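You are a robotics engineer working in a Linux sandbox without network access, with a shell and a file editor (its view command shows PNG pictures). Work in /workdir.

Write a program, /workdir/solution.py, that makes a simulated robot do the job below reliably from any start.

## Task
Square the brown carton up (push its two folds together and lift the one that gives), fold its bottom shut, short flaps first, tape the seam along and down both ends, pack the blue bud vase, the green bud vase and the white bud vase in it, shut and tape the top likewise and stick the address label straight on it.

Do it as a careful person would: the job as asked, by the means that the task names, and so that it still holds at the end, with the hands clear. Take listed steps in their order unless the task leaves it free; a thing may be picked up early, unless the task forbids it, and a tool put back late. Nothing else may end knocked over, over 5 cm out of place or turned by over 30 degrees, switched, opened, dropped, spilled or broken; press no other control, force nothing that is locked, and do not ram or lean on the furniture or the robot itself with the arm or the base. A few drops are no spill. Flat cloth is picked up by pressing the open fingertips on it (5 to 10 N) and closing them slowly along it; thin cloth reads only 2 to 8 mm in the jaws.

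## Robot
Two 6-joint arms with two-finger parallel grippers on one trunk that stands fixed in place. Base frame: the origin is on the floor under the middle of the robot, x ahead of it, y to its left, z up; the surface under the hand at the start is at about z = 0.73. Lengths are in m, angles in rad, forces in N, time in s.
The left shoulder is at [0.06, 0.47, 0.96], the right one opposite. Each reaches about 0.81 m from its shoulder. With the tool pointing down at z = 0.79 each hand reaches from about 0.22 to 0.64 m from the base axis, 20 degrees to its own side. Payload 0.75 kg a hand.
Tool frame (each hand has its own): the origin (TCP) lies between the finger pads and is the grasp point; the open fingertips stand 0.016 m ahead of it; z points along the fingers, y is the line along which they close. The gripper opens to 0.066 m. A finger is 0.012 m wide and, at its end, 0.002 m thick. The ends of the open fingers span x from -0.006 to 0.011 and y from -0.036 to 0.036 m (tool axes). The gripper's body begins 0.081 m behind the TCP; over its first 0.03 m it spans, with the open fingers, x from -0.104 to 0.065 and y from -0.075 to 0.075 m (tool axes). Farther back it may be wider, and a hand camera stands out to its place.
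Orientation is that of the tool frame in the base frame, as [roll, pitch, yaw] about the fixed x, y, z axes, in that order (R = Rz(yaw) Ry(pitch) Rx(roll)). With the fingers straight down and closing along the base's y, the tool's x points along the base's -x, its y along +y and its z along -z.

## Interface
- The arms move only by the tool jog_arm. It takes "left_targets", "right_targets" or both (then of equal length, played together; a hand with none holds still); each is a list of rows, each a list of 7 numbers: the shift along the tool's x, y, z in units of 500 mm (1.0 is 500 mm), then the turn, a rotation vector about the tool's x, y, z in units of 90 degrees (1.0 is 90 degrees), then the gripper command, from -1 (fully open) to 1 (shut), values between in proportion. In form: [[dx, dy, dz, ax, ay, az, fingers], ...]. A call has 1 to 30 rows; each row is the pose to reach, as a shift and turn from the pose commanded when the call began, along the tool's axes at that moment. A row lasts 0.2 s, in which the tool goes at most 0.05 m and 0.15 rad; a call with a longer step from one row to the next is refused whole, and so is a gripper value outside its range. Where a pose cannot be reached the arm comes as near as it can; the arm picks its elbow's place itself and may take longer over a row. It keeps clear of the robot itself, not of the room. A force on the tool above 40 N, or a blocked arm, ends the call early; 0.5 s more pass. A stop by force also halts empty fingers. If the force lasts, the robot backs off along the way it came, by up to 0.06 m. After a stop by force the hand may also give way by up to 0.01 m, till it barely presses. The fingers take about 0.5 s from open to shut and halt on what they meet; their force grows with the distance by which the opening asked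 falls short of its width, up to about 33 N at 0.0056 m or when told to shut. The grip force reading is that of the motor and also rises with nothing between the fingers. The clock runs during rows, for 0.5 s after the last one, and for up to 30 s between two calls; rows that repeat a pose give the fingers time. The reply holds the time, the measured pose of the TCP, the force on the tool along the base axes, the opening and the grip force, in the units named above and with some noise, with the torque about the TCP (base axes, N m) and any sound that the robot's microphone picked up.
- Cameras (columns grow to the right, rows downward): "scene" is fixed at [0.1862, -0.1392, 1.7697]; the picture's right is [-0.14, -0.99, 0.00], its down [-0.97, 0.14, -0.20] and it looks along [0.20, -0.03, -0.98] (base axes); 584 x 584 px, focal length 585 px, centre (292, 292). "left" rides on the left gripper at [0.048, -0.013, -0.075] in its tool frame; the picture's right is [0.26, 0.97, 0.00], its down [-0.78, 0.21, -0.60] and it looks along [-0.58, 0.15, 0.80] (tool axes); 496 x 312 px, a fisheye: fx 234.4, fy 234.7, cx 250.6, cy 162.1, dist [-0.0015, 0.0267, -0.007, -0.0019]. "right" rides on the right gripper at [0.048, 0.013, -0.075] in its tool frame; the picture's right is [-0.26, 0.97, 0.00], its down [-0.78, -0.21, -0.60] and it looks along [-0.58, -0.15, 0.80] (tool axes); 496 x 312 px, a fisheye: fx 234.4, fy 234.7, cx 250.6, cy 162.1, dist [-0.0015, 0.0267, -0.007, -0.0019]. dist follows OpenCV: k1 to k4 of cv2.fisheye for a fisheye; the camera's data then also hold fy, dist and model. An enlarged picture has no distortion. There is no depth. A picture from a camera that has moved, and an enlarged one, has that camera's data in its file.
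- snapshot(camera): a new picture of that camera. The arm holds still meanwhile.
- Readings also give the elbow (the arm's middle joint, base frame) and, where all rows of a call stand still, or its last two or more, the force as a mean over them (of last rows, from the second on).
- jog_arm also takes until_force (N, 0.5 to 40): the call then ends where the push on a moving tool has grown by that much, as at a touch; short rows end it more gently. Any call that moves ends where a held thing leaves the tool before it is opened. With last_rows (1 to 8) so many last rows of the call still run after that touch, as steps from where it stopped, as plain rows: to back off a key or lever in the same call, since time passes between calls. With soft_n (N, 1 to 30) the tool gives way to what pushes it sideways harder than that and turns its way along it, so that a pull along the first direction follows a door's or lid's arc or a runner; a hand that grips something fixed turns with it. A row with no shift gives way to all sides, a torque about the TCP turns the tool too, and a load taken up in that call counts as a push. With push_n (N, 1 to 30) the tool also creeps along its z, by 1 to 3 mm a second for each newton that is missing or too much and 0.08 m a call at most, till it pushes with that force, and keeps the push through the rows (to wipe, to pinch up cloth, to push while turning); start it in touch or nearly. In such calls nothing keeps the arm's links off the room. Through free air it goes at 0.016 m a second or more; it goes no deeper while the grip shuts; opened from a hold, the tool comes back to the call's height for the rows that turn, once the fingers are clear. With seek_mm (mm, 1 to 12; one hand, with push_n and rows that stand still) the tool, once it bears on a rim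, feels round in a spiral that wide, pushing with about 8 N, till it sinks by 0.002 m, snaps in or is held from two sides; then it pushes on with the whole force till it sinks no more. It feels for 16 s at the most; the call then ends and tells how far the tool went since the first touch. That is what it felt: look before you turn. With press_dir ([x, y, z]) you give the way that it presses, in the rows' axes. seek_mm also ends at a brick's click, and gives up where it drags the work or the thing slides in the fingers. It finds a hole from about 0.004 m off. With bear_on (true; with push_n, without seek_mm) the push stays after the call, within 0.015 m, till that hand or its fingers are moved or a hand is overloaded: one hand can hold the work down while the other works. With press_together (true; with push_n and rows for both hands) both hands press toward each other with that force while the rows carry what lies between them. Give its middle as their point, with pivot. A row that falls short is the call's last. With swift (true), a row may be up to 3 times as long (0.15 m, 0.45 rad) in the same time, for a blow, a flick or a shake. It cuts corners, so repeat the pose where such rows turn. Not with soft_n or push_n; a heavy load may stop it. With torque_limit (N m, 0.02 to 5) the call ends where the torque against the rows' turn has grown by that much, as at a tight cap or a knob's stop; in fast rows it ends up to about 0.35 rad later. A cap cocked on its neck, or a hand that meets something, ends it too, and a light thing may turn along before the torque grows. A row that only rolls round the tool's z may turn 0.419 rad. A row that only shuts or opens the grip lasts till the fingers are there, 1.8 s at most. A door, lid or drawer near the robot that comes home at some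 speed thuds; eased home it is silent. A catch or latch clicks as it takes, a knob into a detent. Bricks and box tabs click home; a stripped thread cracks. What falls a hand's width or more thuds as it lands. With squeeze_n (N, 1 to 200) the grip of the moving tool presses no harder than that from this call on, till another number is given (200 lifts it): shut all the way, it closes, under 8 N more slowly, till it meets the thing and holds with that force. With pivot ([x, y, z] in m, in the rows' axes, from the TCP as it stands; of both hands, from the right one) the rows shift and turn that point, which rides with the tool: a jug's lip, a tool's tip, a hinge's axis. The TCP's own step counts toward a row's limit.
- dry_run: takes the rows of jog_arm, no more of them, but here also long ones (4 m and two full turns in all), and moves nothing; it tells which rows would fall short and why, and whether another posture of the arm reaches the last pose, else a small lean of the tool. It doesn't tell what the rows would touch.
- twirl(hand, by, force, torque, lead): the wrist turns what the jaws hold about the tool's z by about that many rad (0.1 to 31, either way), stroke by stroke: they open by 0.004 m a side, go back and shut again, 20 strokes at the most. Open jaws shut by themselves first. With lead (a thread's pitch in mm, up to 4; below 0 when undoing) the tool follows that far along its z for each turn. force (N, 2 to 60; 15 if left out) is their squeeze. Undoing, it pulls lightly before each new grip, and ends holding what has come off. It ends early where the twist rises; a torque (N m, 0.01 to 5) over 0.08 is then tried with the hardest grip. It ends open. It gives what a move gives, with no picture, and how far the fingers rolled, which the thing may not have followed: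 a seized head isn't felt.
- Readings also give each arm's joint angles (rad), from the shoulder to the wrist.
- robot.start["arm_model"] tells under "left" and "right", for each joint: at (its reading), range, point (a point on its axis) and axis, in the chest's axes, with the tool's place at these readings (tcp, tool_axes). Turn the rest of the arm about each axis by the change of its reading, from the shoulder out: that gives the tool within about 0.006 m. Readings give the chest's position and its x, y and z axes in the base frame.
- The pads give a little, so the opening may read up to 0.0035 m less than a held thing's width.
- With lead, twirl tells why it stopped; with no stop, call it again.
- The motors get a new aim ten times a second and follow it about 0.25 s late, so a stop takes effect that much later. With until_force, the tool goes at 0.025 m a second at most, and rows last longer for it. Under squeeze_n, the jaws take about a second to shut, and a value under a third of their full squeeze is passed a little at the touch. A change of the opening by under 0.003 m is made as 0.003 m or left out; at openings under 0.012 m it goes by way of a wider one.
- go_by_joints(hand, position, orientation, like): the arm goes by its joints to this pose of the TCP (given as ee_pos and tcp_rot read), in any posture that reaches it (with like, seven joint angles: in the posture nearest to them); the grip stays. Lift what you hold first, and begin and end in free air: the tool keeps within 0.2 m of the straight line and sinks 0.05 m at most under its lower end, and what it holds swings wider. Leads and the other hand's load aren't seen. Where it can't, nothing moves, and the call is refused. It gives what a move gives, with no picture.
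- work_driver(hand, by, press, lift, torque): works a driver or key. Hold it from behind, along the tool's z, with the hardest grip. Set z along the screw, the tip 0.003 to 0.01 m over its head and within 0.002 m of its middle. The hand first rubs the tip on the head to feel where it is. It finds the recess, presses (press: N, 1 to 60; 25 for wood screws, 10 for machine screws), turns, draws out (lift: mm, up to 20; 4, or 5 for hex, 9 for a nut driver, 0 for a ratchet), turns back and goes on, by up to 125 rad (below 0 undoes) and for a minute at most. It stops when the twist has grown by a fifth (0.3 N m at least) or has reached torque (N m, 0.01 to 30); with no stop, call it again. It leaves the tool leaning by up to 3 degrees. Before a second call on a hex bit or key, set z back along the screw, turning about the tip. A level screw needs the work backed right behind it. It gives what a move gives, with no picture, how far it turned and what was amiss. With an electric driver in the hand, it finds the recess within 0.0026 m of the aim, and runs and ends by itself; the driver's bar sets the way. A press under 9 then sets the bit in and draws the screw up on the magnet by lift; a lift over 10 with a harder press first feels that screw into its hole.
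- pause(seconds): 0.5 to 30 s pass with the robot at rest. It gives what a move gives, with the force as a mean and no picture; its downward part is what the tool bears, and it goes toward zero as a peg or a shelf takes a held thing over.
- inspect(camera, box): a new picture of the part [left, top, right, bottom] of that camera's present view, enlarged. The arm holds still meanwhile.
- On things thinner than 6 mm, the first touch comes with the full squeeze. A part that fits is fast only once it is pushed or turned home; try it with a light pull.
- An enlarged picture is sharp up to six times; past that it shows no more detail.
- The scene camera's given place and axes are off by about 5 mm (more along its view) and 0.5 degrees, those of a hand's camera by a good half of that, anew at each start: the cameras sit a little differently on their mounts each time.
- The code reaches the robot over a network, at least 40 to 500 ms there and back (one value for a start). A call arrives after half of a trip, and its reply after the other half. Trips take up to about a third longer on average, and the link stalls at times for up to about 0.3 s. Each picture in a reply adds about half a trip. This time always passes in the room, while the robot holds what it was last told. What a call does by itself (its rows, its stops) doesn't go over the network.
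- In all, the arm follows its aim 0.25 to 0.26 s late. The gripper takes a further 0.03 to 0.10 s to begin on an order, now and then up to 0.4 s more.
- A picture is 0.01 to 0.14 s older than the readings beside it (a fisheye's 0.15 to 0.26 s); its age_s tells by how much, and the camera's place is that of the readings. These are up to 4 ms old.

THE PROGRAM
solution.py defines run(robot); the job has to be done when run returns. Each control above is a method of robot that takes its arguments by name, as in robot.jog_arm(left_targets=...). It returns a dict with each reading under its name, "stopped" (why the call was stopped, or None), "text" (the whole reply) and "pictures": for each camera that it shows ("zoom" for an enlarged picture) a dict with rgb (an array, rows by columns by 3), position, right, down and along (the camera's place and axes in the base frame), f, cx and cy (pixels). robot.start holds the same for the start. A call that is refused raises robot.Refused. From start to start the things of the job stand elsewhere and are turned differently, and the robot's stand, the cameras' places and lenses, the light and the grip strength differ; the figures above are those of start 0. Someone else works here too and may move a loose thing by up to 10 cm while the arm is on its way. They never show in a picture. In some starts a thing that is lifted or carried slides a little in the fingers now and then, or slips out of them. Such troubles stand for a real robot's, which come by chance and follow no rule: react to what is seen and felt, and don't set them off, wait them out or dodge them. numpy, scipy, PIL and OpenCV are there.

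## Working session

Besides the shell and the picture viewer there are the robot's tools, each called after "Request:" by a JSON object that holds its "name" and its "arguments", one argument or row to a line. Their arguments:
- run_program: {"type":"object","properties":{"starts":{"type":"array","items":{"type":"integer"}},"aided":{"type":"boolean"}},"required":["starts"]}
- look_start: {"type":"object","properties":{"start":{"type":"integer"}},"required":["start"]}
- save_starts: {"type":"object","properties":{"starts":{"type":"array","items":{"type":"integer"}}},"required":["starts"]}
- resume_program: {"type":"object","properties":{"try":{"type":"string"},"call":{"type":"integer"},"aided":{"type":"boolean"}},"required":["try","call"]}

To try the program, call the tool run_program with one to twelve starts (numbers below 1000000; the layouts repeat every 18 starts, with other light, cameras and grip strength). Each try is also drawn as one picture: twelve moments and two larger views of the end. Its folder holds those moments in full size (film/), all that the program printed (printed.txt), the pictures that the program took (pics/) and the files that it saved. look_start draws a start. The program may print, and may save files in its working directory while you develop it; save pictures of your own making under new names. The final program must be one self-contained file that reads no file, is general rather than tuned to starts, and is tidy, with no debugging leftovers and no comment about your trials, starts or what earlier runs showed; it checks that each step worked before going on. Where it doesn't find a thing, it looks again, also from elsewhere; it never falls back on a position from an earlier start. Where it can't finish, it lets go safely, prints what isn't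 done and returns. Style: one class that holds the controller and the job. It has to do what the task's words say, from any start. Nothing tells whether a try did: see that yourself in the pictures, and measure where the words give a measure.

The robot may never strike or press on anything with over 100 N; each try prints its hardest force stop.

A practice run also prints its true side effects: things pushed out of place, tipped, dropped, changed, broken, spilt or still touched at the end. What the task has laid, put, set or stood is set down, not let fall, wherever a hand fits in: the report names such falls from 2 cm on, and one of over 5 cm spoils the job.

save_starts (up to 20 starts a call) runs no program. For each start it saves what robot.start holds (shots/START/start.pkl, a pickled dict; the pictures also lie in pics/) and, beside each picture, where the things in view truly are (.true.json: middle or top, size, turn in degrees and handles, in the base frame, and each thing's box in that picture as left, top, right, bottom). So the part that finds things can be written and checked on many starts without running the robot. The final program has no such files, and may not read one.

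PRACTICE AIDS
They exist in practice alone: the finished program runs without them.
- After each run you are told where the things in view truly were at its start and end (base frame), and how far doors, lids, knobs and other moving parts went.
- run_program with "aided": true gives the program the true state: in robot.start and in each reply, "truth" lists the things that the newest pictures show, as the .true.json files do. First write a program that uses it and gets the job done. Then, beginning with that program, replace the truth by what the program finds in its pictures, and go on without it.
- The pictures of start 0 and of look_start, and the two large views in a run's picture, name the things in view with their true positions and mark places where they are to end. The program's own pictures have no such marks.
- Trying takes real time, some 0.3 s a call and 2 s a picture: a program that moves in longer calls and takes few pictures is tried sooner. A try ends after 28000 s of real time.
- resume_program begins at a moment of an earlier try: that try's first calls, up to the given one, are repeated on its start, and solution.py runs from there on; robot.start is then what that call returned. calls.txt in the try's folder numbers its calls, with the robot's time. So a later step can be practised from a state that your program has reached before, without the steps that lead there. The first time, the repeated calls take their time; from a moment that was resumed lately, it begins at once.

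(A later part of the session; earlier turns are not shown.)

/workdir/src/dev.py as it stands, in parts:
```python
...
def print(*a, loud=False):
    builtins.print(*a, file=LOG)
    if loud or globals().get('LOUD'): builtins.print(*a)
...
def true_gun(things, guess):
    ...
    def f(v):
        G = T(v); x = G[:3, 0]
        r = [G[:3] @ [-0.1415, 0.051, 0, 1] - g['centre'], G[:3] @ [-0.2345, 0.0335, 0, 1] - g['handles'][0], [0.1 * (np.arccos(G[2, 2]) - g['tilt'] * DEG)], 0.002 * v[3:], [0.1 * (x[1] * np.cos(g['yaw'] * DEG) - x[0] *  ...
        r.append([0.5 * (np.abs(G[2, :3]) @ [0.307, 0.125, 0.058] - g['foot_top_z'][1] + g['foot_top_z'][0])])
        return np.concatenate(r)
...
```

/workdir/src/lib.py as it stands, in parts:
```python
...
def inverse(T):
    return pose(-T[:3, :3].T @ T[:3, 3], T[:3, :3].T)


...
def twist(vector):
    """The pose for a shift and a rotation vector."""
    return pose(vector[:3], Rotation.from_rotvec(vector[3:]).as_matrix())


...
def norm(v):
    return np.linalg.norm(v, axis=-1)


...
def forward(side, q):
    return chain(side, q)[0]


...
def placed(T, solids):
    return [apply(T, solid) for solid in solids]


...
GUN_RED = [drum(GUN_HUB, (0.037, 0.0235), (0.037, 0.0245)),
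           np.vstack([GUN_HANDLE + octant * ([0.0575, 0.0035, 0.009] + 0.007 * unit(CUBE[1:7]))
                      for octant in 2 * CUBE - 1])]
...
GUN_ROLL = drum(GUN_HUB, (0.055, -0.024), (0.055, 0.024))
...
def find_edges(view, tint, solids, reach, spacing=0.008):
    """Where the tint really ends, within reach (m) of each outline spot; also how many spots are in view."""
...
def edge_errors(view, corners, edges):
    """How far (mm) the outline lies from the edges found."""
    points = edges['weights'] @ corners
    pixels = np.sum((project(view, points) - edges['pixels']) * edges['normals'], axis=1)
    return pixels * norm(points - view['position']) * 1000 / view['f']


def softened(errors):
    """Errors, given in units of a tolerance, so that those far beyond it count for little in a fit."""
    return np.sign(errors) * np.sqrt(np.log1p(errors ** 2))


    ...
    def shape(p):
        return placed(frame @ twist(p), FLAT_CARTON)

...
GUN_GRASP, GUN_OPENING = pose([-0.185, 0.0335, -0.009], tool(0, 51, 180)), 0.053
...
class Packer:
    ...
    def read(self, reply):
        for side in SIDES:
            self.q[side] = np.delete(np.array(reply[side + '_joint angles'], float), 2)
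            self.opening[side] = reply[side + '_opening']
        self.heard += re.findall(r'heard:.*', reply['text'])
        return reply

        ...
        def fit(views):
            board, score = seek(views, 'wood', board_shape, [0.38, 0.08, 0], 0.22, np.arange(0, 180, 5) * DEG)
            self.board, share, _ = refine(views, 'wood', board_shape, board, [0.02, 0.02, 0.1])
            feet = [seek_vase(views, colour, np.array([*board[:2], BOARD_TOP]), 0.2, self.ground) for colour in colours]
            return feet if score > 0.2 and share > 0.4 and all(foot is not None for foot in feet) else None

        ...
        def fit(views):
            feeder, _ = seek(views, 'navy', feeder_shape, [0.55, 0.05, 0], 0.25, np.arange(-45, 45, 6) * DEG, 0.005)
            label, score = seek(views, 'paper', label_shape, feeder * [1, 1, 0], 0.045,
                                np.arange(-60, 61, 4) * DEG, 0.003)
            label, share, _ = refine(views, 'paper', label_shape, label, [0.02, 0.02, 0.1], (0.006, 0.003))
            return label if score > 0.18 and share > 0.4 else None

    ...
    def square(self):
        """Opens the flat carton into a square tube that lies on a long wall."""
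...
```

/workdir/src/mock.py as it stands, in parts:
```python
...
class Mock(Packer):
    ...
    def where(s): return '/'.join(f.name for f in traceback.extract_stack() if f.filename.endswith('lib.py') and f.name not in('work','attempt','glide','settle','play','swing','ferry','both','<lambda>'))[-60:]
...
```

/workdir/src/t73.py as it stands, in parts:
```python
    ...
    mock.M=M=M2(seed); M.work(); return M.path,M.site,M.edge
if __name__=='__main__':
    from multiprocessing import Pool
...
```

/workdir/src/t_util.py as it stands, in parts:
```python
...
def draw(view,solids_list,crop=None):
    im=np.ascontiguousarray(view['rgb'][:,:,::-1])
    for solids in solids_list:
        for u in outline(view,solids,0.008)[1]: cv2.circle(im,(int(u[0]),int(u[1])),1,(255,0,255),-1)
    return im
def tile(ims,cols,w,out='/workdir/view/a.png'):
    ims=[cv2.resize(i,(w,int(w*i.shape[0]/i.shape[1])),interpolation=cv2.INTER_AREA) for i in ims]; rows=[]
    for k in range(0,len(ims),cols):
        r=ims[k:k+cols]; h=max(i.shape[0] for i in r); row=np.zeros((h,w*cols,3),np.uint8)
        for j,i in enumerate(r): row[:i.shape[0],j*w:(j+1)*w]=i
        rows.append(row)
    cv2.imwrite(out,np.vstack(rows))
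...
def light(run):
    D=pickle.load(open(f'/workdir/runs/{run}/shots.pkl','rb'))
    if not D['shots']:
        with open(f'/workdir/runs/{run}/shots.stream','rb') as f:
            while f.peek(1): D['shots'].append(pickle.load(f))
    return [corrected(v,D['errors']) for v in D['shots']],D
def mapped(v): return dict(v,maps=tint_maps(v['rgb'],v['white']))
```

```bash
cd /workdir; R=runs/170_start4094; grep -E "ERR|slip|handle" $R/log.txt | sed 's/  */ /g; s/ box \[.*//' | cut -c1-110 | paste - - | sed -n '1,46p' | cut -c1-190; grep -n "GUN_GRASP =" -B2 -A3 src/[0-9]_*.py; grep -n "def refine" -A32 src/3_vision.py; grep -n "def hold_gun" -A6 src/8_stages.py; grep -n "def true_gun" -A16 src/dev.py
```

```text
 handle 0.0218 19.5	 slip [ 3.917 -0.681 0.421] [-0.509 -8.123 0.152] [0.95]
 slip [-0.152 -0.3 0.091] [-0.041 1.11 0.152] [0.89, 0.89]	 ERR at [-137. 59. 52.] lean 100 rel [-5. -5. 0.] gun [-9. -8. 0.]
 slip [-0.296 0.495 0.08 ] [ 0.295 -0.045 -0.703] [0.86, 0.86]	 ERR at [-139. -2. -39.] lean 120 rel [-6. -3. 1.] gun [-10. -6. 1.]
 slip [0.226 0.029 0.003] [0.059 0.244 0.053] [0.82, 0.81]	 ERR at [-138. -0. -36.] lean 121 rel [-6. -6. -0.] gun [-10. -9. -0.]
 slip [ 0.032 -0.138 -0.032] [-0.022 -0.1 0.079] [0.84, 0.84]	 ERR at [-137. -3. -35.] lean 121 rel [-6. -3. -0.] gun [-10. -6. -0.]
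 slip [0.281 0.348 0.086] [0.202 0.435 0.161] [0.82, 0.82]	 ERR at [-138. 0. -31.] lean 121 rel [-8. -6. -2.] gun [-11. -8. -2.]
 slip [0.75 0.272 0.09 ] [ 0.266 -0.533 -0.027] [0.86, 0.86]	 ERR at [-139. -3. -28.] lean 120 rel [-8. -4. -4.] gun [-11. -6. -4.]
 slip [ 0.691 -0.574 0.044] [-0.183 -0.248 0.952] [0.81, 0.84]	 ERR at [-136. -2. -22.] lean 121 rel [-6. -2. -3.] gun [-9. -5. -3.]
 slip [0.622 0.433 0.271] [ 0.558 0.304 -0.657] [0.88, 0.86]	 ERR at [-140. -1. -41.] lean 120 rel [-8. -4. -4.] gun [-11. -7. -5.]
 slip [0.503 0.232 0.241] [ 0.415 -0.862 -0.166] [0.86, 0.88]	 ERR at [-139. -4. -38.] lean 120 rel [-7. -1. -4.] gun [-10. -5. -4.]
 slip [ 0.697 -0.274 0.153] [ 0.197 -0.648 0.12 ] [0.86, 0.83]	 ERR at [-137. -2. -36.] lean 121 rel [-6. -0. -3.] gun [-9. -4. -3.]
 slip [ 0.715 -0.54 0.131] [0.11 0.513 0.367] [0.81, 0.84]	 ERR at [-138. -1. -31.] lean 121 rel [-5. 2. -4.] gun [-9. -2. -4.]
 slip [ 0.542 -0.219 0.217] [ 0.244 -0.095 0.547] [0.79, 0.84]	 ERR at [-135. -1. -26.] lean 121 rel [-5. 2. -5.] gun [-8. -2. -5.]
 slip [ 1.84 -0.057 3.208] [-0.109 -0.651 -0.668] [0.76, 0.84]	 ERR at [-136. -3. -28.] lean 120 rel [-4. 3. -2.] gun [-8. -1. -2.]
 slip [ 0.079 -0.03 0.192] [-0.026 0.401 -0.178] [0.81, 0.84]	 ERR at [-139. 2. -11.] lean 124 rel [-5. 2. -2.] gun [-8. -1. -2.]
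 slip [ 0.152 -0.252 0.167] [-0.07 0.163 -0.279] [0.81, 0.86]	 ERR at [-140. 1. -10.] lean 124 rel [-6. 1. -4.] gun [-9. -3. -4.]
 slip [ 0.137 -0.201 0.214] [-0.158 -0.377 1.939] [0.9, 0.88]	 ERR at [-7. -1. 15.] lean 87 rel [-4. 2. -1.] gun [-7. -1. -1.]
 slip [ 0.382 -0.534 0.237] [ 0.051 -0.014 -0.175] [0.98, 0.98]	 ERR at [97. 0. 14.] lean 55 rel [-5. 4. -0.] gun [-8. 1. -0.]
 slip [ 2.682 -0.255 1.549] [-0.926 -3.628 5.154] [0.76, 0.93]	 ERR at [143. -17. -20.] lean 26 rel [ 3. 16. -5.] gun [-1. 14. -5.]
 slip [ 0.031 0.896 -0.099] [0.266 1.153 3.466] [0.96, 0.96]	 ERR at [141. 1. -14.] lean 24 rel [ 5. 23. 1.] gun [-1. 22. 1.]
 slip [ 0.329 -0.14 -0.088] [-0.144 1.3 0.045] [0.96, 0.96]	 ERR at [139. 2. -10.] lean 22 rel [ 2. 22. 3.] gun [-4. 21. 3.]
 slip [ 0.119 0.448 -0.118] [0.068 1.51 2.095] [0.96, 0.89]	 ERR at [140. 0. -7.] lean 24 rel [ 3. 24. 3.] gun [-3. 23. 3.]
 slip [ 0.247 -0.126 0.002] [-0.363 1.2 1.864] [0.93, 0.96]	 ERR at [141. -0. -9.] lean 24 rel [ 2. 27. 3.] gun [-3. 26. 3.]
 slip [ 0.19 -0.443 -0.103] [-0.009 0.385 -2.929] [0.93, 0.93]	 ERR at [133. -0. -5.] lean 20 rel [ 1. 22. 4.] gun [-5. 21. 4.]
 slip [ 0.469 0.064 -0.061] [-0.42 0.772 3.486] [1.0, 0.96]	 ERR at [142. -2. -25.] lean 25 rel [ 2. 27. 3.] gun [-4. 26. 3.]
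 slip [ 0.278 0.088 -0.134] [-0.201 0.582 1.997] [1.0, 1.0]	 ERR at [140. -2. -8.] lean 24 rel [ 3. 32. 5.] gun [-3. 31. 4.]
 slip [ 0.23 0.205 -0.08 ] [ 0.175 2.28 -0.764] [0.97, 0.97]	 ERR at [138. 3. -2.] lean 21 rel [ 2. 27. 6.] gun [-5. 26. 6.]
 slip [-0.005 0.368 -0.141] [0.062 0.787 2.005] [0.96, 0.96]	 ERR at [141. -1. -13.] lean 24 rel [ 2. 32. 7.] gun [-4. 31. 6.]
 slip [ 0.138 -0.961 -0.062] [-0.253 0.528 -4.72 ] [0.93, 0.93]	 ERR at [131. -1. 10.] lean 19 rel [ 1. 24. 5.] gun [-5. 23. 5.]
 slip [ 0.051 0.472 -0.19 ] [-0.304 -0.39 6.287] [0.96, 0.96]	 ERR at [147. -6. -21.] lean 27 rel [ 2. 41. 5.] gun [-3. 40. 5.]
 slip [-0.239 0.006 -0.176] [-0.168 0.416 2.149] [0.96, 0.96]	 ERR at [141. -2. -18.] lean 24 rel [ 4. 47. 11.] gun [-4. 47. 11.]
 slip [-0.227 0.358 -0.247] [0.113 1.761 1.4 ] [0.96, 0.96]	 ERR at [140. 1. -19.] lean 23 rel [ 8. 46. 14.] gun [-4. 48. 14.]
 slip [ 0.014 -0.702 -0.102] [-0.064 -1.568 -4.336] [0.86, 0.93]	 ERR at [130. -6. -13.] lean 21 rel [-0. 42. 13.] gun [-7. 42. 13.]
 slip [ 0.178 0.288 -0.108] [0.15 1.481 0.067] [0.96, 1.0]	 ERR at [136. 1. -33.] lean 27 rel [ 0. 40. 11.] gun [-7. 39. 11.]
 slip [-0.008 -0.272 -0.082] [-0.228 -0.443 0.446] [0.96, 0.93]	 ERR at [138. -5. -34.] lean 28 rel [ 0. 43. 11.] gun [-7. 44. 11.]
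 slip [-0.155 -0.056 -0.129] [-0.287 0.423 2.818] [0.96, 0.96]	 ERR at [146. -2. -44.] lean 30 rel [ 1. 52. 13.] gun [-6. 51. 13.]
 slip [-0.238 0.092 -0.18 ] [-0.077 3.03 1.428] [1.0, 0.96]	 ERR at [140. 3. -34.] lean 28 rel [ 5. 46. 14.] gun [-5. 48. 14.]
 slip [-0.214 -0.05 -0.261] [-0.083 -0.234 0.655] [0.93, 0.96]	 ERR at [139. -5. -32.] lean 28 rel [ 4. 47. 17.] gun [-8. 50. 17.]
 slip [-0.212 0.004 -0.26 ] [-0.117 0.59 1.225] [0.96, 0.96]	 ERR at [141. -2. -25.] lean 28 rel [ 7. 48. 18.] gun [-10. 53. 18.]
 slip [ 0.046 -0.574 -0.249] [-0.134 3.153 0.548] [0.85, 0.89]	 ERR at [138. 6. -34.] lean 27 rel [15. 41. 17.] gun [-7. 47. 17.]
 slip [-0.104 -0.822 -0.29 ] [-0.107 0.724 0.871] [0.89, 0.96]	 ERR at [140. -2. -35.] lean 28 rel [14. 37. 17.] gun [-11. 45. 17.]
 slip [ 0.247 -0.118 -3.195] [-0.061 1.72 -0.27 ] [0.91, 1.0]	 ERR at [137. 4. -33.] lean 26 rel [14. 28. 13.] gun [-12. 37. 13.]
 slip [-0.101 0.01 -0.055] [-0.158 2.006 -0.002] [1.0, 1.0]	 ERR at [137. 2. -34.] lean 27 rel [13. 23. 12.] gun [-13. 33. 12.]
 slip [ 0.274 0.011 -0.036] [-0.151 -0.007 -0.152] [0.97, 0.97]	 ERR at [137. -3. -30.] lean 27 rel [13. 23. 12.] gun [-13. 32. 12.]
 slip [ 0.099 0.274 -0.018] [-0.077 0.979 0.108] [0.97, 1.0]	 ERR at [137. -0. -22.] lean 27 rel [13. 20. 11.] gun [-14. 30. 11.]
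 slip [ 5.115 -0.635 -0.939] [-0.078 1.271 -7.217] [0.37, 0.55]	 ERR at [179. -18. 66.] lean 68 rel [-33. 29. 4.] gun [-42. -10. 4.]
130:def refine(views, tint, shape, guess, spread, reaches=(0.012, 0.006, 0.003)):
131-    """Fits a shape's numbers to its outline in views. Gives them, and the share and count of spots that fit."""
132-    guess, spread = np.asarray(guess, float), np.asarray(spread, float)
133-    p = guess
134-    for reach in reaches:
135-        edges = [find_edges(view, tint, shape(p), reach) for view in views]
136-
137-        def errors(numbers):
138-            corners = np.vstack(shape(numbers))
139-            return np.concatenate([edge_errors(view, corners, found) for view, found in zip(views, edges)])
140-
141-        def misfit(numbers):
142-            return np.concatenate([250 * reach * softened(errors(numbers) / (250 * reach)),
143-                                   3 * (numbers - guess) / spread])
144-
145-        p = least_squares(misfit, p, x_scale=spread, max_nfev=12).x
146-    hits = int(np.sum(np.abs(errors(p)) < 2))
147-    return p, hits / max(1, sum(found['seen'] for found in edges)), hits
148-
149-
150-def seek(views, tint, shape, guess, reach, turns, cell=0.004):
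151-    """Tries a shape at every turn and place within reach of a guess (x, y, yaw, ...); gives the best and its score."""
152-    guess = np.asarray(guess, float)
153-    corners = np.vstack(shape(guess))
154-    height, band = corners[:, 2].mean(), max(3, round(0.02 / cell)) | 1
155-    half = int((1.5 * norm(corners[:, :2] - guess[:2]).max() + 0.03) / cell)
156-    slack = int(reach / cell)
157-    axis = np.arange(-half - slack, half + slack + 1) * cell
158-    plane = np.stack(np.broadcast_arrays(guess[0] + axis, guess[1] + axis[:, None], height), axis=-1)
159-    images = [np.nan_to_num(2 * sample(view['maps'][tint], project(view, plane)) - 1) for view in views]
160-    best = (-np.inf, guess)
161-    for turn in turns:
162-        p = guess + turn * (np.arange(len(guess)) == 2)
226:    def hold_gun(self, grasp, name='gun'):
227-        self.hold('right', name, GUN_MASS, GUN_CENTRE, GUN_POINTS, grasp)
228-
229-    @property
230-    def grasp(self):
231-        return self.load['right'].grasp
232-
26:def true_gun(things, guess):
27-    g = [t for t in things if t['name'] == 'red tape gun']
28-    if not g: return None
29-    g = g[0]
30-    def T(v): return pose(guess[:3, 3] + v[:3], Rotation.from_rotvec(v[3:]).as_matrix() @ guess[:3, :3])
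31-    def f(v):
32-        G = T(v); x = G[:3, 0]
33-        r = [G[:3] @ [-0.1415, 0.051, 0, 1] - g['centre'], G[:3] @ [-0.2345, 0.0335, 0, 1] - g['handles'][0], [0.1 * (np.arccos(G[2, 2]) - g['tilt'] * DEG)], 0.002 * v[3:], [0.1 * (x[1] * np.cos(g['yaw'] * DEG) - x[0] * np.sin(g['yaw'] * DEG))]]
34-        r.append([0.5 * (np.abs(G[2, :3]) @ [0.307, 0.125, 0.058] - g['foot_top_z'][1] + g['foot_top_z'][0])])
35-        return np.concatenate(r)
36-    return T(min((least_squares(f, np.r_[0, 0, 0, guess[:3, 1] * a]) for a in (0.01, 0.3, -0.3)), key=lambda r: r.cost).x)
37-
38-
39-class Spy:
40-    """Passes calls on to the robot and keeps the last reply, the truth and the time."""
41-    def __init__(self, robot):
42-        self.inner, self.start, self.Refused = robot, robot.start, robot.Refused
```

```bash
cd /workdir; R=runs/170_start4094; ls $R/pics | grep right | grep png | sed -n '1,200p' | tr '\n' ' ' | cut -c1-1500; echo; cat src/t80.py; grep -n "GUN_GRASP" src/5_moves.py | head -3; sed -n 86,93p src/2_models.py; grep -n "snapshot" $R/calls.txt | tail -42 | tr '\n' ' '
```

```text
320_right.png 341_right.png 348_right.png 354_right.png 359_right.png 366_right.png 371_right.png 376_right.png 381_right.png 386_right.png 391_right.png 397_right.png 402_right.png 407_right.png 412_right.png 417_right.png 422_right.png 426_right.png 431_right.png 451_right.png 468_right.png 476_right.png 481_right.png 486_right.png 491_right.png 497_right.png 502_right.png 507_right.png 512_right.png 517_right.png 522_right.png 527_right.png 532_right.png 538_right.png 543_right.png 548_right.png 553_right.png 558_right.png 563_right.png 568_right.png 573_right.png 578_right.png 584_right.png 589_right.png 594_right.png 599_right.png 604_right.png 609_right.png 615_right.png 638_right.png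 

from t_util import *
run=sys.argv[1]; names=sys.argv[4:]
ims=[]
for n in names:
    f=glob.glob(f'/workdir/runs/{run}/pics/{n}_*.png')[0]; im=cv2.imread(f); cv2.putText(im,n,(5,25),0,0.8,(0,255,255),2); ims.append(im)
tile(ims,int(sys.argv[2]),int(sys.argv[3]))
275:GUN_GRASP, GUN_OPENING = pose([-0.185, 0.0335, -0.009], tool(0, 51, 180)), 0.053
326:def far_elbow(frame, degrees, grasp=GUN_GRASP):

# The red parts of the tape gun. Its frame lies in the roller, x toward the nose, z out of the hub.
GUN_RED = [drum(GUN_HUB, (0.037, 0.0235), (0.037, 0.0245)),
           np.vstack([GUN_HANDLE + octant * ([0.0575, 0.0035, 0.009] + 0.007 * unit(CUBE[1:7]))
                      for octant in 2 * CUBE - 1])]
# Where it lies the wrong way up, its plate hides most of the hub, and the handle sinks to the table.
GUN_BACK = [np.maximum(GUN_RED[0] * [1, 1, -1], [-1, 0.073, -1]), np.minimum(GUN_RED[1] + 0.008 * Z, [-0.174, 1, 1])]
GUN_ROLL = drum(GUN_HUB, (0.055, -0.024), (0.055, 0.024))
358:358 545.4 s snapshot 363:363 549.4 s snapshot 368:368 553.2 s snapshot 373:373 557.1 s snapshot 378:378 561.0 s snapshot 382:382 564.8 s snapshot 387:387 568.7 s snapshot 406:406 592.1 s snapshot 422:422 612.4 s snapshot 430:430 626.1 s snapshot 435:435 629.8 s snapshot 440:440 634.2 s snapshot 445:445 638.0 s snapshot 450:450 642.5 s snapshot 455:455 647.0 s snapshot 460:460 651.4 s snapshot 465:465 656.0 s snapshot 470:470 660.5 s snapshot 475:475 664.9 s snapshot 480:480 668.8 s snapshot 485:485 672.6 s snapshot 490:490 676.7 s snapshot 495:495 680.5 s snapshot 500:500 684.2 s snapshot 505:505 688.0 s snapshot 510:510 691.9 s snapshot 515:515 696.1 s snapshot 520:520 700.5 s snapshot 525:525 704.6 s snapshot 530:530 708.8 s snapshot 535:535 712.9 s snapshot 540:540 717.3 s snapshot 545:545 721.8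 s snapshot 550:550 725.7 s snapshot 555:555 729.6 s snapshot 560:560 733.9 s snapshot 566:566 745.0 s snapshot 583:583 780.8 s snapshot 588:588 786.1 s snapshot 597:597 793.8 s snapshot 600:600 797.1 s snapshot 603:603 800.8 s snapshot 
```

```bash
cd /workdir/src; ls ../runs/170_start4094/pics | sed -n '95,135p' | grep png | tr '\n' ' '; python3 t80.py 170_start4094 3 496 341 468 476 507 543 578 2>&1 | tail -2; cp ../view/a.png ../view/b.png 2>/dev/null || ls view ../view
```

```text
491_right.png 492_zoom.png 497_right.png 498_zoom.png 502_right.png 503_zoom.png 507_right.png 508_zoom.png 512_right.png 513_zoom.png 517_right.png 518_zoom.png 522_right.png 523_zoom.png 527_right.png 528_zoom.png 532_right.png 533_zoom.png 538_right.png 539_zoom.png 
```

View /workdir/view/a.png

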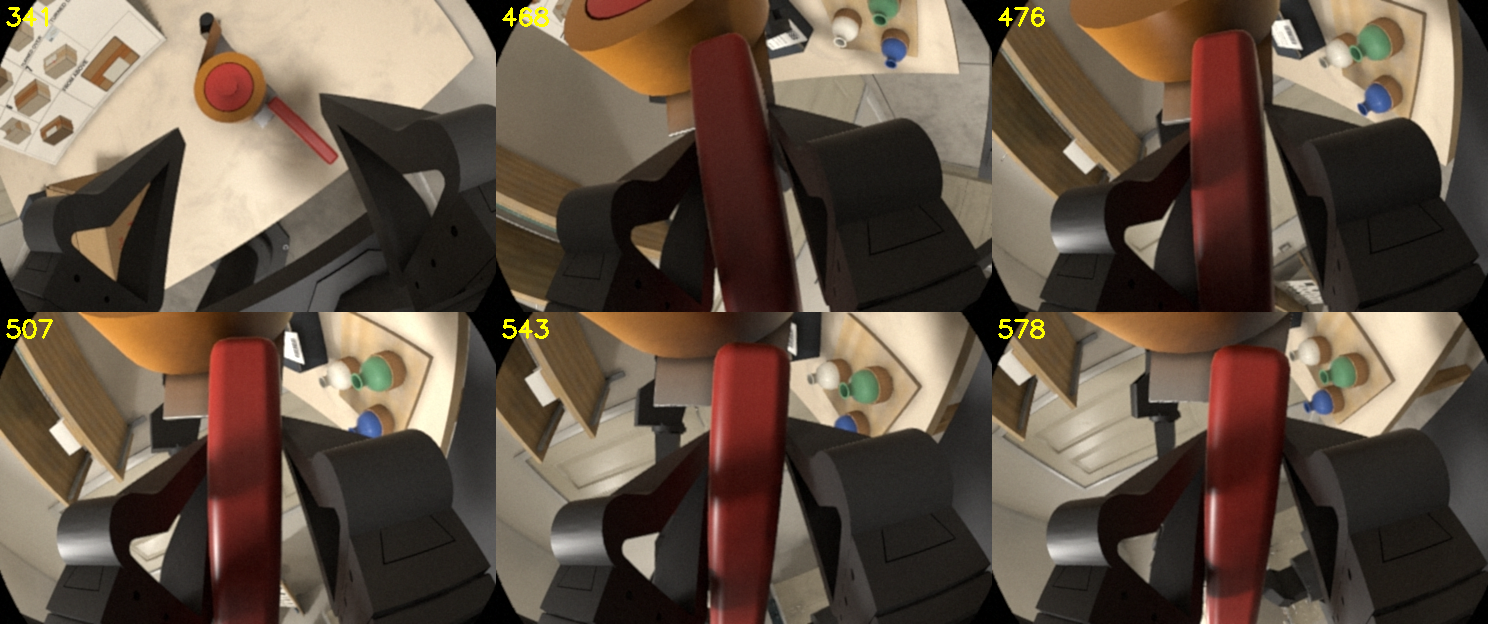

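```bash
cd /workdir/src; cat t81.py; cat t_util.py | head -50; sed -n 1,128p 3_vision.py; grep -n "    def true" -A12 [0-9]_*.py; grep -n "    def at(" -A6 [0-9]_*.py; grep -n "roll_shape\|gun_roll" [0-9]_*.py
```

```text
from t_util import *
import importlib.util
src=open('dev.py').read(); exec(src[src.index('def true_box'):src.index('class Spy')])
V,D=light(sys.argv[1]); a=int(sys.argv[2]); b=int(sys.argv[3]) if len(sys.argv)>3 else 9999
for v in V:
    if not a<=v['call']<=b: continue
    B=true_box(v['truth']); g=[t for t in v['truth'] if t['name']=='red tape gun']
    H=forward('right',v['qs']['right']+v['errors'][18:24])
    s=f"{v['call']} {v['camera'][0]} "
    if B is not None: s+=f"box {B[:3,3]} {bearing(B[:3,0])/DEG:.1f} z{B[:3,2]} "
    if g:
        G0=H@inverse(GUN_GRASP); G=true_gun(v['truth'],G0); Dl=inverse(G0)@G
        s+=f"gun {G[:3,3]} off {np.round(rotation_vector(Dl[:3,:3])/DEG,1)} {np.round(1000*Dl[:3,3])}"
    print(s)
import sys,pickle,time,glob,json
sys.path.insert(0,'/workdir/dev')
from lay import things
sys.path.insert(0,'/workdir/src')
from lib import *
np.set_printoptions(precision=3,suppress=True,linewidth=200)
def prep(p,white=None):
    p=dict(p); 
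    for k in('position','right','down','along'): p[k]=np.array(p[k])
    p['maps']=tint_maps(p['rgb'],table_colour(p) if white is None else white); return p
def draw(view,solids_list,crop=None):
    im=np.ascontiguousarray(view['rgb'][:,:,::-1])
    for solids in solids_list:
        for u in outline(view,solids,0.008)[1]: cv2.circle(im,(int(u[0]),int(u[1])),1,(255,0,255),-1)
    return im
def tile(ims,cols,w,out='/workdir/view/a.png'):
    ims=[cv2.resize(i,(w,int(w*i.shape[0]/i.shape[1])),interpolation=cv2.INTER_AREA) for i in ims]; rows=[]
    for k in range(0,len(ims),cols):
        r=ims[k:k+cols]; h=max(i.shape[0] for i in r); row=np.zeros((h,w*cols,3),np.uint8)
        for j,i in enumerate(r): row[:i.shape[0],j*w:(j+1)*w]=i
        rows.append(row)
    cv2.imwrite(out,np.vstack(rows))
STARTS=list(range(18))+list(range(1001,1021))
def shots(run):
    D=pickle.load(open(f'/workdir/runs/{run}/shots.pkl','rb')); out=[]
    for v in D['shots']:
        v=dict(v); v['maps']=tint_maps(v['rgb'],v['white']); v['raw']=v; out.append(corrected(v,D['errors']))
    return out,D
def state(path): return pickle.load(open(f'/workdir/runs/{path}.pkl','rb'))
def obst(d,without=()): return [b for n,bs in d['blocks'].items() if n not in without for b in bs]
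def light(run):
    D=pickle.load(open(f'/workdir/runs/{run}/shots.pkl','rb'))
    if not D['shots']:
        with open(f'/workdir/runs/{run}/shots.stream','rb') as f:
            while f.peek(1): D['shots'].append(pickle.load(f))
    return [corrected(v,D['errors']) for v in D['shots']],D
def mapped(v): return dict(v,maps=tint_maps(v['rgb'],v['white']))
# ---------------------------------------------------------------- pictures

def project(view, points):
    d = points - view['position']
    x, y, z = d @ view['right'], d @ view['down'], d @ view['along']
    if view.get('model') == 'fisheye':
        r = np.hypot(x, y) + 1e-12
        angle = np.arctan2(r, z)
        scale = angle * np.polyval([*view['dist'][::-1], 1], np.minimum(angle, 1.3) ** 2) / r
    else:
        scale = 1 / np.maximum(z, 1e-3)
    return np.stack([view['cx'] + view['f'] * x * scale, view['cy'] + view.get('fy', view['f']) * y * scale], axis=-1)


def moved(view, T):
    """The view with its camera carried along by the motion T."""
    axes = {name: T[:3, :3] @ view[name] for name in ('right', 'down', 'along')}
    return dict(view, position=apply(T, view['position']), **axes)


def sample(image, pixels):
    """Values of a one-channel image at these pixels; NaN outside it."""
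    flat = np.asarray(pixels, np.float32).reshape(-1, 2) - 0.5
    padded = np.resize(flat, (len(flat) // 1000 + 1, 1000, 2))
    values = cv2.remap(image, padded, None, cv2.INTER_LINEAR, borderMode=cv2.BORDER_CONSTANT, borderValue=np.nan)
    return values.ravel()[:len(flat)].reshape(np.shape(pixels)[:-1])


def colours_at(view, points):
    pixels = project(view, points)
    return np.stack([sample(view['rgb'][..., k].astype(np.float32), pixels) for k in range(3)], axis=1) + 4


def table_colour(view):
    """The colour that the bare table has in a camera, scaled to a mean of one; None where it shows too little of it."""
    colours = colours_at(view, grid(np.linspace(0.3, 0.6, 30), np.linspace(-0.7, 0.15, 70), [TABLE]))
    colours = colours[np.isfinite(colours[:, 0]) & (colours.max(axis=1) < 255) & (colours.min(axis=1) > 60)]
    if len(colours) < 100:
        return None
    colours = colours[colours[:, 2] > 0.85 * np.percentile(colours[:, 2], 95)]
    return np.median(colours / colours.mean(axis=1, keepdims=True), axis=0)


def tint_maps(rgb, white):
    """For each colour of the job, how much of it each pixel has, from 0 to 1; NaN on the dark grey robot."""
    image = (cv2.GaussianBlur(rgb.astype(np.float32), (0, 0), 0.7) + 4) / white.astype(np.float32)
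    r, g, b = np.log(image).transpose(2, 0, 1)
    light = image.mean(axis=2) / np.percentile(image.mean(axis=2), 92)
    grey = (light < 0.45) & (r - b < 0.13) & (np.abs(g - r) < 0.25) & (b - g < 0.35)
    robot = cv2.dilate(cv2.morphologyEx(grey.astype(np.uint8), cv2.MORPH_OPEN, np.ones((3, 3))), np.ones((5, 5))) > 0
    maps = {'brown': (r - b) / 0.34, 'wood': (r - b) / 0.17, 'red': (r - g - 0.45) / 0.45,
            'blue': (b - r - 0.15) / 0.5, 'green': np.minimum(g - r - 0.08, g - b + 0.15) / 0.25}
    maps = {name: np.where(robot & (name in ('brown', 'wood')), np.nan, np.clip(value, 0, 1)).astype(np.float32)
            for name, value in maps.items()}
    maps['wood'] -= np.clip((r - b - 0.24) / 0.08, 0, 1)
    plain = np.clip(1 - (np.abs(r - b + 0.1) - 0.12) / 0.22, 0, 1) * np.clip((0.25 - g + r) / 0.15, 0, 1)
    maps['white'] = (plain * np.clip((light - 0.25) / 0.2, 0, 1)).astype(np.float32)
    maps['navy'] = (np.clip((b - r - 0.1) / 0.12, 0, 1) * np.clip((0.6 - light) / 0.2, 0, 1)).astype(np.float32)
    maps['paper'] = (plain * np.clip((light - 0.15) / 0.7, 0, 1)).astype(np.float32)
    return maps


def rim(view, solid):
    """Indices of a convex solid's corners along its outline in a view."""
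    rays = solid - view['position']
    axis = unit(rays.mean(axis=0))
    across = unit(np.cross(axis, view['down']))
    plane = rays @ np.array([across, np.cross(axis, across)]).T / np.maximum(rays @ axis, 1e-3)[:, None]
    return cv2.convexHull((1000 * plane).astype(np.float32), returnPoints=False).ravel()


def outline(view, solids, spacing):
    """Spots on the joint outline of solids: weights on their corners, pixels and outward normals."""
    corners, first = np.vstack(solids), 0
    cover = np.zeros((2 * view['rgb'].shape[0], 2 * view['rgb'].shape[1]), np.uint8)
    weights, pixels, normals = [], [], []
    for solid in solids:
        ring = rim(view, solid) + first
        ends, first = np.roll(ring, -1), first + len(solid)
        lengths = norm(corners[ends] - corners[ring])
        counts = np.ceil(lengths / spacing).astype(int)
        edge = np.repeat(np.arange(len(ring)), counts)
        part = np.concatenate([(np.arange(n) + 0.5) / n for n in counts])
        spots = np.zeros((len(edge), len(corners)))
        spots[np.arange(len(edge)), ring[edge]], spots[np.arange(len(edge)), ends[edge]] = 1 - part, part
        at = project(view, spots @ corners)
        tangent = unit(project(view, spots @ corners + 0.01 * (corners[ends] - corners[ring])[edge]) - at)
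        normal = tangent[:, ::-1] * [1, -1]
        normal *= np.sign(np.sum((at - at.mean(axis=0)) * normal))
        hull = cv2.convexHull(np.clip(2 * np.vstack([at, project(view, corners[ring])]), -4e3, 4e3).astype(np.int32))
        cv2.fillConvexPoly(cover, hull, 1)
        long = lengths[edge] > min(0.005, lengths.max() / 2)
        weights, pixels, normals = weights + [spots[long]], pixels + [at[long]], normals + [normal[long]]
    weights, pixels, normals = np.vstack(weights), np.vstack(pixels), np.vstack(normals)
    cover = cover.astype(np.float32)
    bare = (sample(cover, 2 * (pixels + 1.5 * normals)) < 0.5) & (sample(cover, 2 * (pixels + 4 * normals)) < 0.5)
    return weights[bare], pixels[bare], normals[bare]


def find_edges(view, tint, solids, reach, spacing=0.008):
    """Where the tint really ends, within reach (m) of each outline spot; also how many spots are in view."""
    weights, pixels, normals = outline(view, solids, spacing)
    span = np.clip(reach * view['f'] / norm(np.vstack(solids).mean(axis=0) - view['position']), 2, 40)
    steps = np.arange(-span, span + 0.1, 0.25)
    line = pixels[:, None] + steps[None, :, None] * normals[:, None]
    image, side = view['maps'][tint], 1.5 * normals[:, None]
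    drop = sample(image, line - side) - sample(image, line + side)
    seen = np.isfinite(drop[:, len(steps) // 2])
    drop = np.nan_to_num(drop)
    best = (drop * (1 - 0.4 * np.abs(steps) / span)).argmax(axis=1)
    near = drop * (np.abs(steps - steps[best][:, None]) <= 2)
    peak = np.maximum(near - 0.6 * near.max(axis=1, keepdims=True), 0) + 1e-9
    found = pixels + (peak @ steps / peak.sum(axis=1))[:, None] * normals
    good = seen & (near.max(axis=1) > 0.3)
    return {'weights': weights[good], 'pixels': found[good], 'normals': normals[good], 'seen': int(seen.sum())}


def edge_errors(view, corners, edges):
    """How far (mm) the outline lies from the edges found."""
    points = edges['weights'] @ corners
    pixels = np.sum((project(view, points) - edges['pixels']) * edges['normals'], axis=1)
    return pixels * norm(points - view['position']) * 1000 / view['f']


def softened(errors):
    """Errors, given in units of a tolerance, so that those far beyond it count for little in a fit."""
    return np.sign(errors) * np.sqrt(np.log1p(errors ** 2))

6_control.py:299:    def true(self, *views):
6_control.py-300-        return [corrected(view, self.errors) for view in views]
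6_control.py-301-
6_control.py-302-    def tour(self, side, target, distance, count, pitches=(40, 55, 70, 85), facing=Z, cone=66):
6_control.py-303-        """Yields a hand's views of a point, from the nearest good posture on through postures far from each other."""
6_control.py-304-        qs = viewpoints(side, np.asarray(target), distance, pitches)
6_control.py-305-        if len(qs):
6_control.py-306-            sights = unit(apply(forward(side, qs), MOUNT[side][None])[:, 0] - target)
6_control.py-307-            qs = qs[(self.clearances(side, qs).min(axis=0) > 0.035) & (sights @ facing > np.cos(cone * DEG))]
6_control.py-308-        weights = np.array([2, 2, 2, 1, 1.5, 0.6])
6_control.py-309-        gaps = norm((qs - self.q[side]) * weights) if len(qs) else []
6_control.py-310-        for k in range(min(count, len(qs))):
6_control.py-311-            q = qs[np.argmax(gaps) if k else np.argmin(gaps)]
6_control.py:50:    def at(self, side):
6_control.py-51-        return forward(side, self.q[side] + self.offsets(side))
6_control.py-52-
6_control.py-53-    def goal(self, side):
6_control.py-54-        return forward(side, self.order[side].aim + self.offsets(side))
6_control.py-55-
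6_control.py-56-    def next_order(self, side, last, aim, push):
2_models.py:112:def roll_shape(p, lie):
3_vision.py:188:        fits.append((place, lie, red, seek(views, 'brown', partial(roll_shape, lie=lie), place, 0.008, [0])[1]))
```

```bash
cd /workdir/src; cat > t83.py <<'EOF'
from t_util import *
src=open('dev.py').read(); exec(src[src.index('def true_box'):src.index('class Spy')])
def refine2(view, parts, guess, spread, reaches):
    guess, spread = np.asarray(guess, float), np.asarray(spread, float); p = guess
    for reach in reaches:
        edges = [(shape, find_edges(view, tint, shape(p), reach)) for tint, shape in parts]
        def errors(n): return np.concatenate([edge_errors(view, np.vstack(shape(n)), found) for shape, found in edges])
        def misfit(n): return np.concatenate([250 * reach * softened(errors(n) / (250 * reach)), 3 * (n - guess) / spread])
        p = least_squares(misfit, p, x_scale=spread, max_nfev=12).x
    hits = int(np.sum(np.abs(errors(p)) < 2))
    return p, hits / max(1, sum(f['seen'] for _, f in edges)), hits
def measure(view, hand, grasp, roll, slides=(0.002, 0.01)):
    within = inverse(grasp)
    parts = [('red', lambda p: placed(hand @ twist(p) @ within, GUN_RED))] + roll * [('orange', lambda p: placed(hand @ twist(p) @ within, [GUN_ROLL]))]
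    fits = [refine2(view, parts, np.zeros(6), [s, 0.002, s, 0.04, 0.2, 0.12], (0.02, 0.012, 0.006, 0.003)) for s in slides]
    slip, share, _ = max(fits, key=lambda fit: fit[1] + 0.08 * (fit is fits[0]))
    return grasp @ inverse(twist(slip)), share
def with_orange(v):
    v = mapped(v); image = (cv2.GaussianBlur(v['rgb'].astype(np.float32), (0, 0), 0.7) + 4) / v['white'].astype(np.float32)
    r, g, b = np.log(image).transpose(2, 0, 1)
    v['maps']['orange'] = np.where(r - g > 0.95, np.nan, np.clip((g - b - 0.35) / 0.4, 0, 1)).astype(np.float32)
    return v
if __name__ == '__main__':
  for run in sys.argv[2:]:
    V, D = light(run); grasps = None; ims = []; out = []
    for v in V:
        if v['camera'] != 'right' or v.get('model') != 'fisheye': continue
        H = forward('right', v['qs']['right'] + v['errors'][18:24])
        g = [t for t in v['truth'] if t['name'] == 'red tape gun']
        if not g or norm(np.array(g[0]['handles'][0]) - H[:3, 3]) > 0.075 or g[0]['centre'][2] < 0.78:
            if out: print(run, 'n', len(out), 'old', np.round(np.array(out)[:, 0]).astype(int), '\n      new', np.round(np.array(out)[:, 1]).astype(int), 'share', np.round(np.min(out, axis=0)[2:4], 2), 'rms xz', np.round(np.sqrt(np.mean(np.square(out), axis=0))[4:], 1))
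            grasps = None; out = []; continue
        v = with_orange(v); first = grasps is None
        res = [measure(v, H, GUN_GRASP if first else grasps[k], k, [0.01] if first else (0.002, 0.01)) for k in (0, 1)]
        grasps = [r[0] for r in res]; G = true_gun(v['truth'], H @ inverse(grasps[1]))
        e = [1000 * G[:3, :3].T @ (G - H @ inverse(x))[:3, 3] for x in grasps]
        out.append([e[0][2], e[1][2], res[0][1], res[1][1], norm(e[0][:2]), norm(e[1][:2])])
        if sys.argv[1] == 'draw':
            im = draw(v, [placed(H @ inverse(grasps[1]), GUN_RED), placed(H @ inverse(grasps[1]), [GUN_ROLL])])
            m = cv2.cvtColor((np.nan_to_num(v['maps']['orange'], nan=0.3) * 255).astype(np.uint8), cv2.COLOR_GRAY2BGR)
            ims.append(np.vstack([im, m[:140]]))
    if ims: tile([ims[int(k)] for k in np.linspace(0, len(ims) - 1, 6)], 3, 496)
EOF
cat [0-9]_*.py > lib.py; time OMP_NUM_THREADS=1 python3 t83.py draw 170_start4094
```

```text
170_start4094 n 46 old [ -3  -8  -7  -9  -6  -8  -7  -5  -7  -5  -4  -2  -2  -1  -1  -2  -1   1  14  22  20  22  25  21  25  30  26  31  23  39  45  46  42  38  43  49  47  49  51  46  44  36  32  32  29 -22] 
      new [ -2  -8  -7  -7  -3  -3  -1   1   1   1   2   2   9   3   1   4   5   2   2  -6  -7  -5  -7  -5  -4  -2   2   3   3  15  17  16   8  13  15  29  23  23  25  24  28  25  25  25  24 -16] share [0.55 0.42] rms xz [14.2 12.7]
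real	0m6.918s
user	0m6.763s
sys	0m0.156s
```

View /workdir/view/a.png

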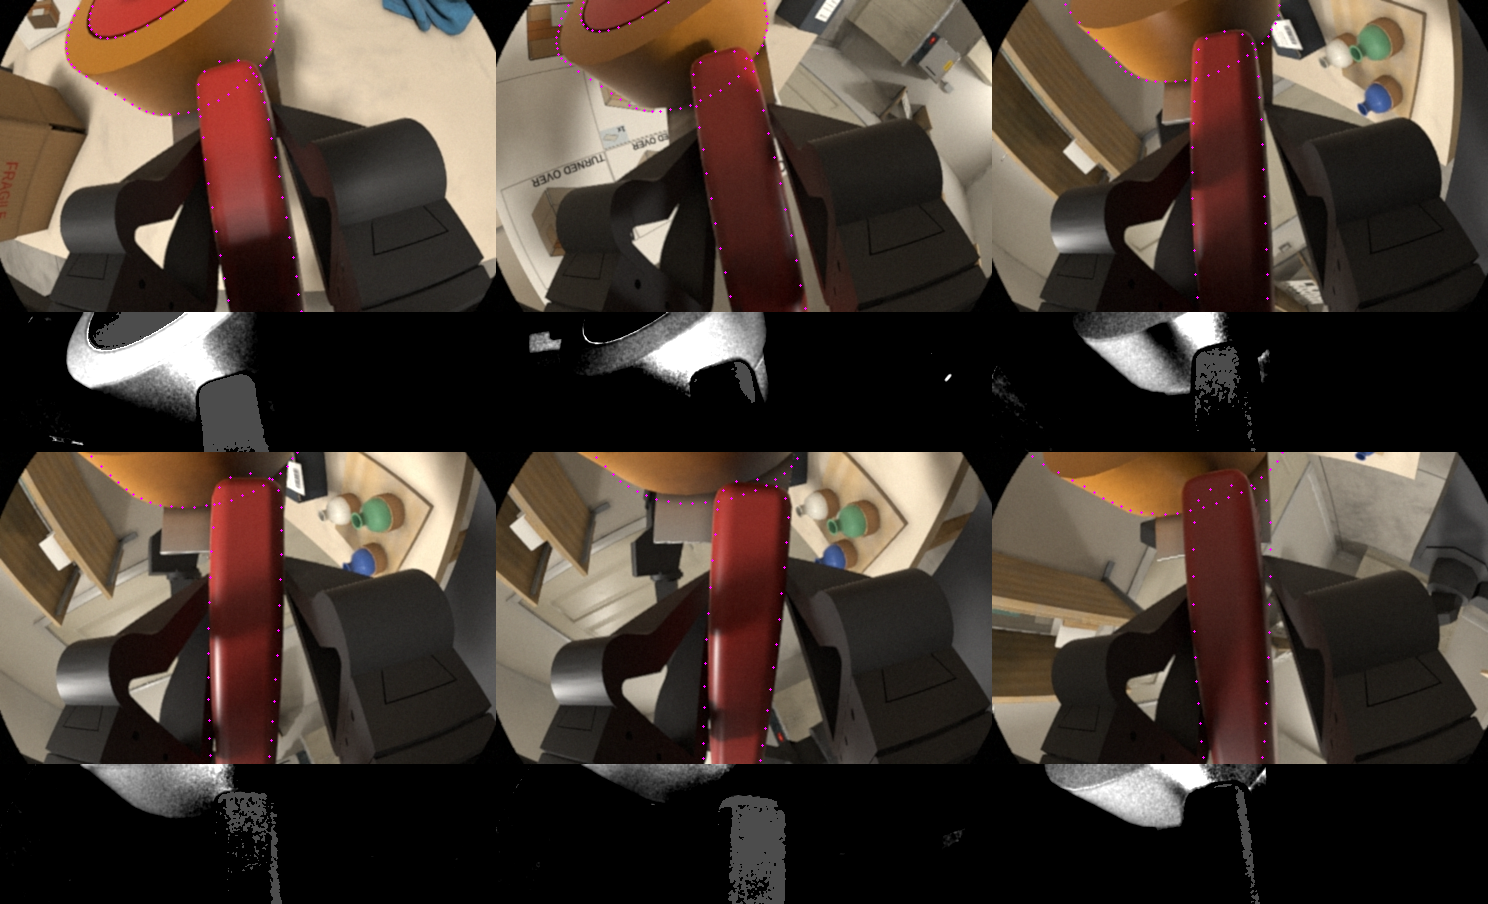

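```bash
cd /workdir/src; python3 - <<'EOF'
s=open('t83.py').read()
s=s.replace("np.clip((g - b - 0.35) / 0.4, 0, 1)","np.clip(eval(os.environ.get('O','(r - b - 0.4) / 0.4')), 0, 1)").replace("np.where(r - g > 0.95, np.nan,","np.where(eval(os.environ.get('M','r - g > 0.45 + 0.6 * (g - b)')), np.nan,")
s=s.replace("from t_util import *","from t_util import *\nimport os")
open('t83.py','w').write(s)
EOF
ls ../runs/1[56]*/shots.stream | sed 's#../runs/##; s#/shots.stream##' | tr '\n' ' '; echo; export OMP_NUM_THREADS=1; python3 t83.py no 167_start4094 166_start4094 169_start4094 & python3 t83.py draw 170_start4094; wait
```

```text
150_start4064 150_start4065 150_start4066 150_start4067 150_start4068 150_start4069 151_start4064 152_start4064 153_start4070 153_start4071 153_start4072 153_start4073 153_start4074 153_start4075 154_start1 154_start12 154_start5 154_start9 155_start4076 155_start4077 155_start4078 155_start4079 155_start4080 155_start4081 156_start0 156_start11 156_start4 156_start7 157_start0 157_start11 158_start11 159_start4082 159_start4083 159_start4084 159_start4085 159_start4086 159_start4087 160_start4088 160_start4089 160_start4090 160_start4091 160_start4092 160_start4093 162_start4094 163_start4088 163_start4090 163_start4091 163_start4094 164_start4094 165_start4094 166_start4094 167_start4094 168_start4094 169_start4094 
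170_start4094 n 46 old [ -3  -8  -7  -9  -6  -8  -7  -5  -7  -5  -4  -2  -2  -1  -1  -2  -1   1  14  22  20  22  25  21  25  30  26  31  23  39  45  46  42  38  43  49  47  49  51  46  44  36  32  32  29 -22] 
      new [ -3  -2  -2  -4   0   2  -1   2   0   1   1   1   4   1   5   4   2   1   2  -3  -3  -2  -5  -3  -1  -2  -2  -1  -2  -2  -3  -4  -3  -2  -2  -8  -4  -5  -5  -2  -1   4   8   5  -1 -12] share [0.55 0.54] rms xz [14.2  9.5]
169_start4094 n 15 old [-5 -6 -7 -7 -6 -9 -6 -8 -8 -5 -3  9  8  7  6] 
      new [-4 -1 -3 -1  0 -1  0  2  4  2  0  7  2  0  0] share [0.81 0.65] rms xz [8.6 8. ]
```

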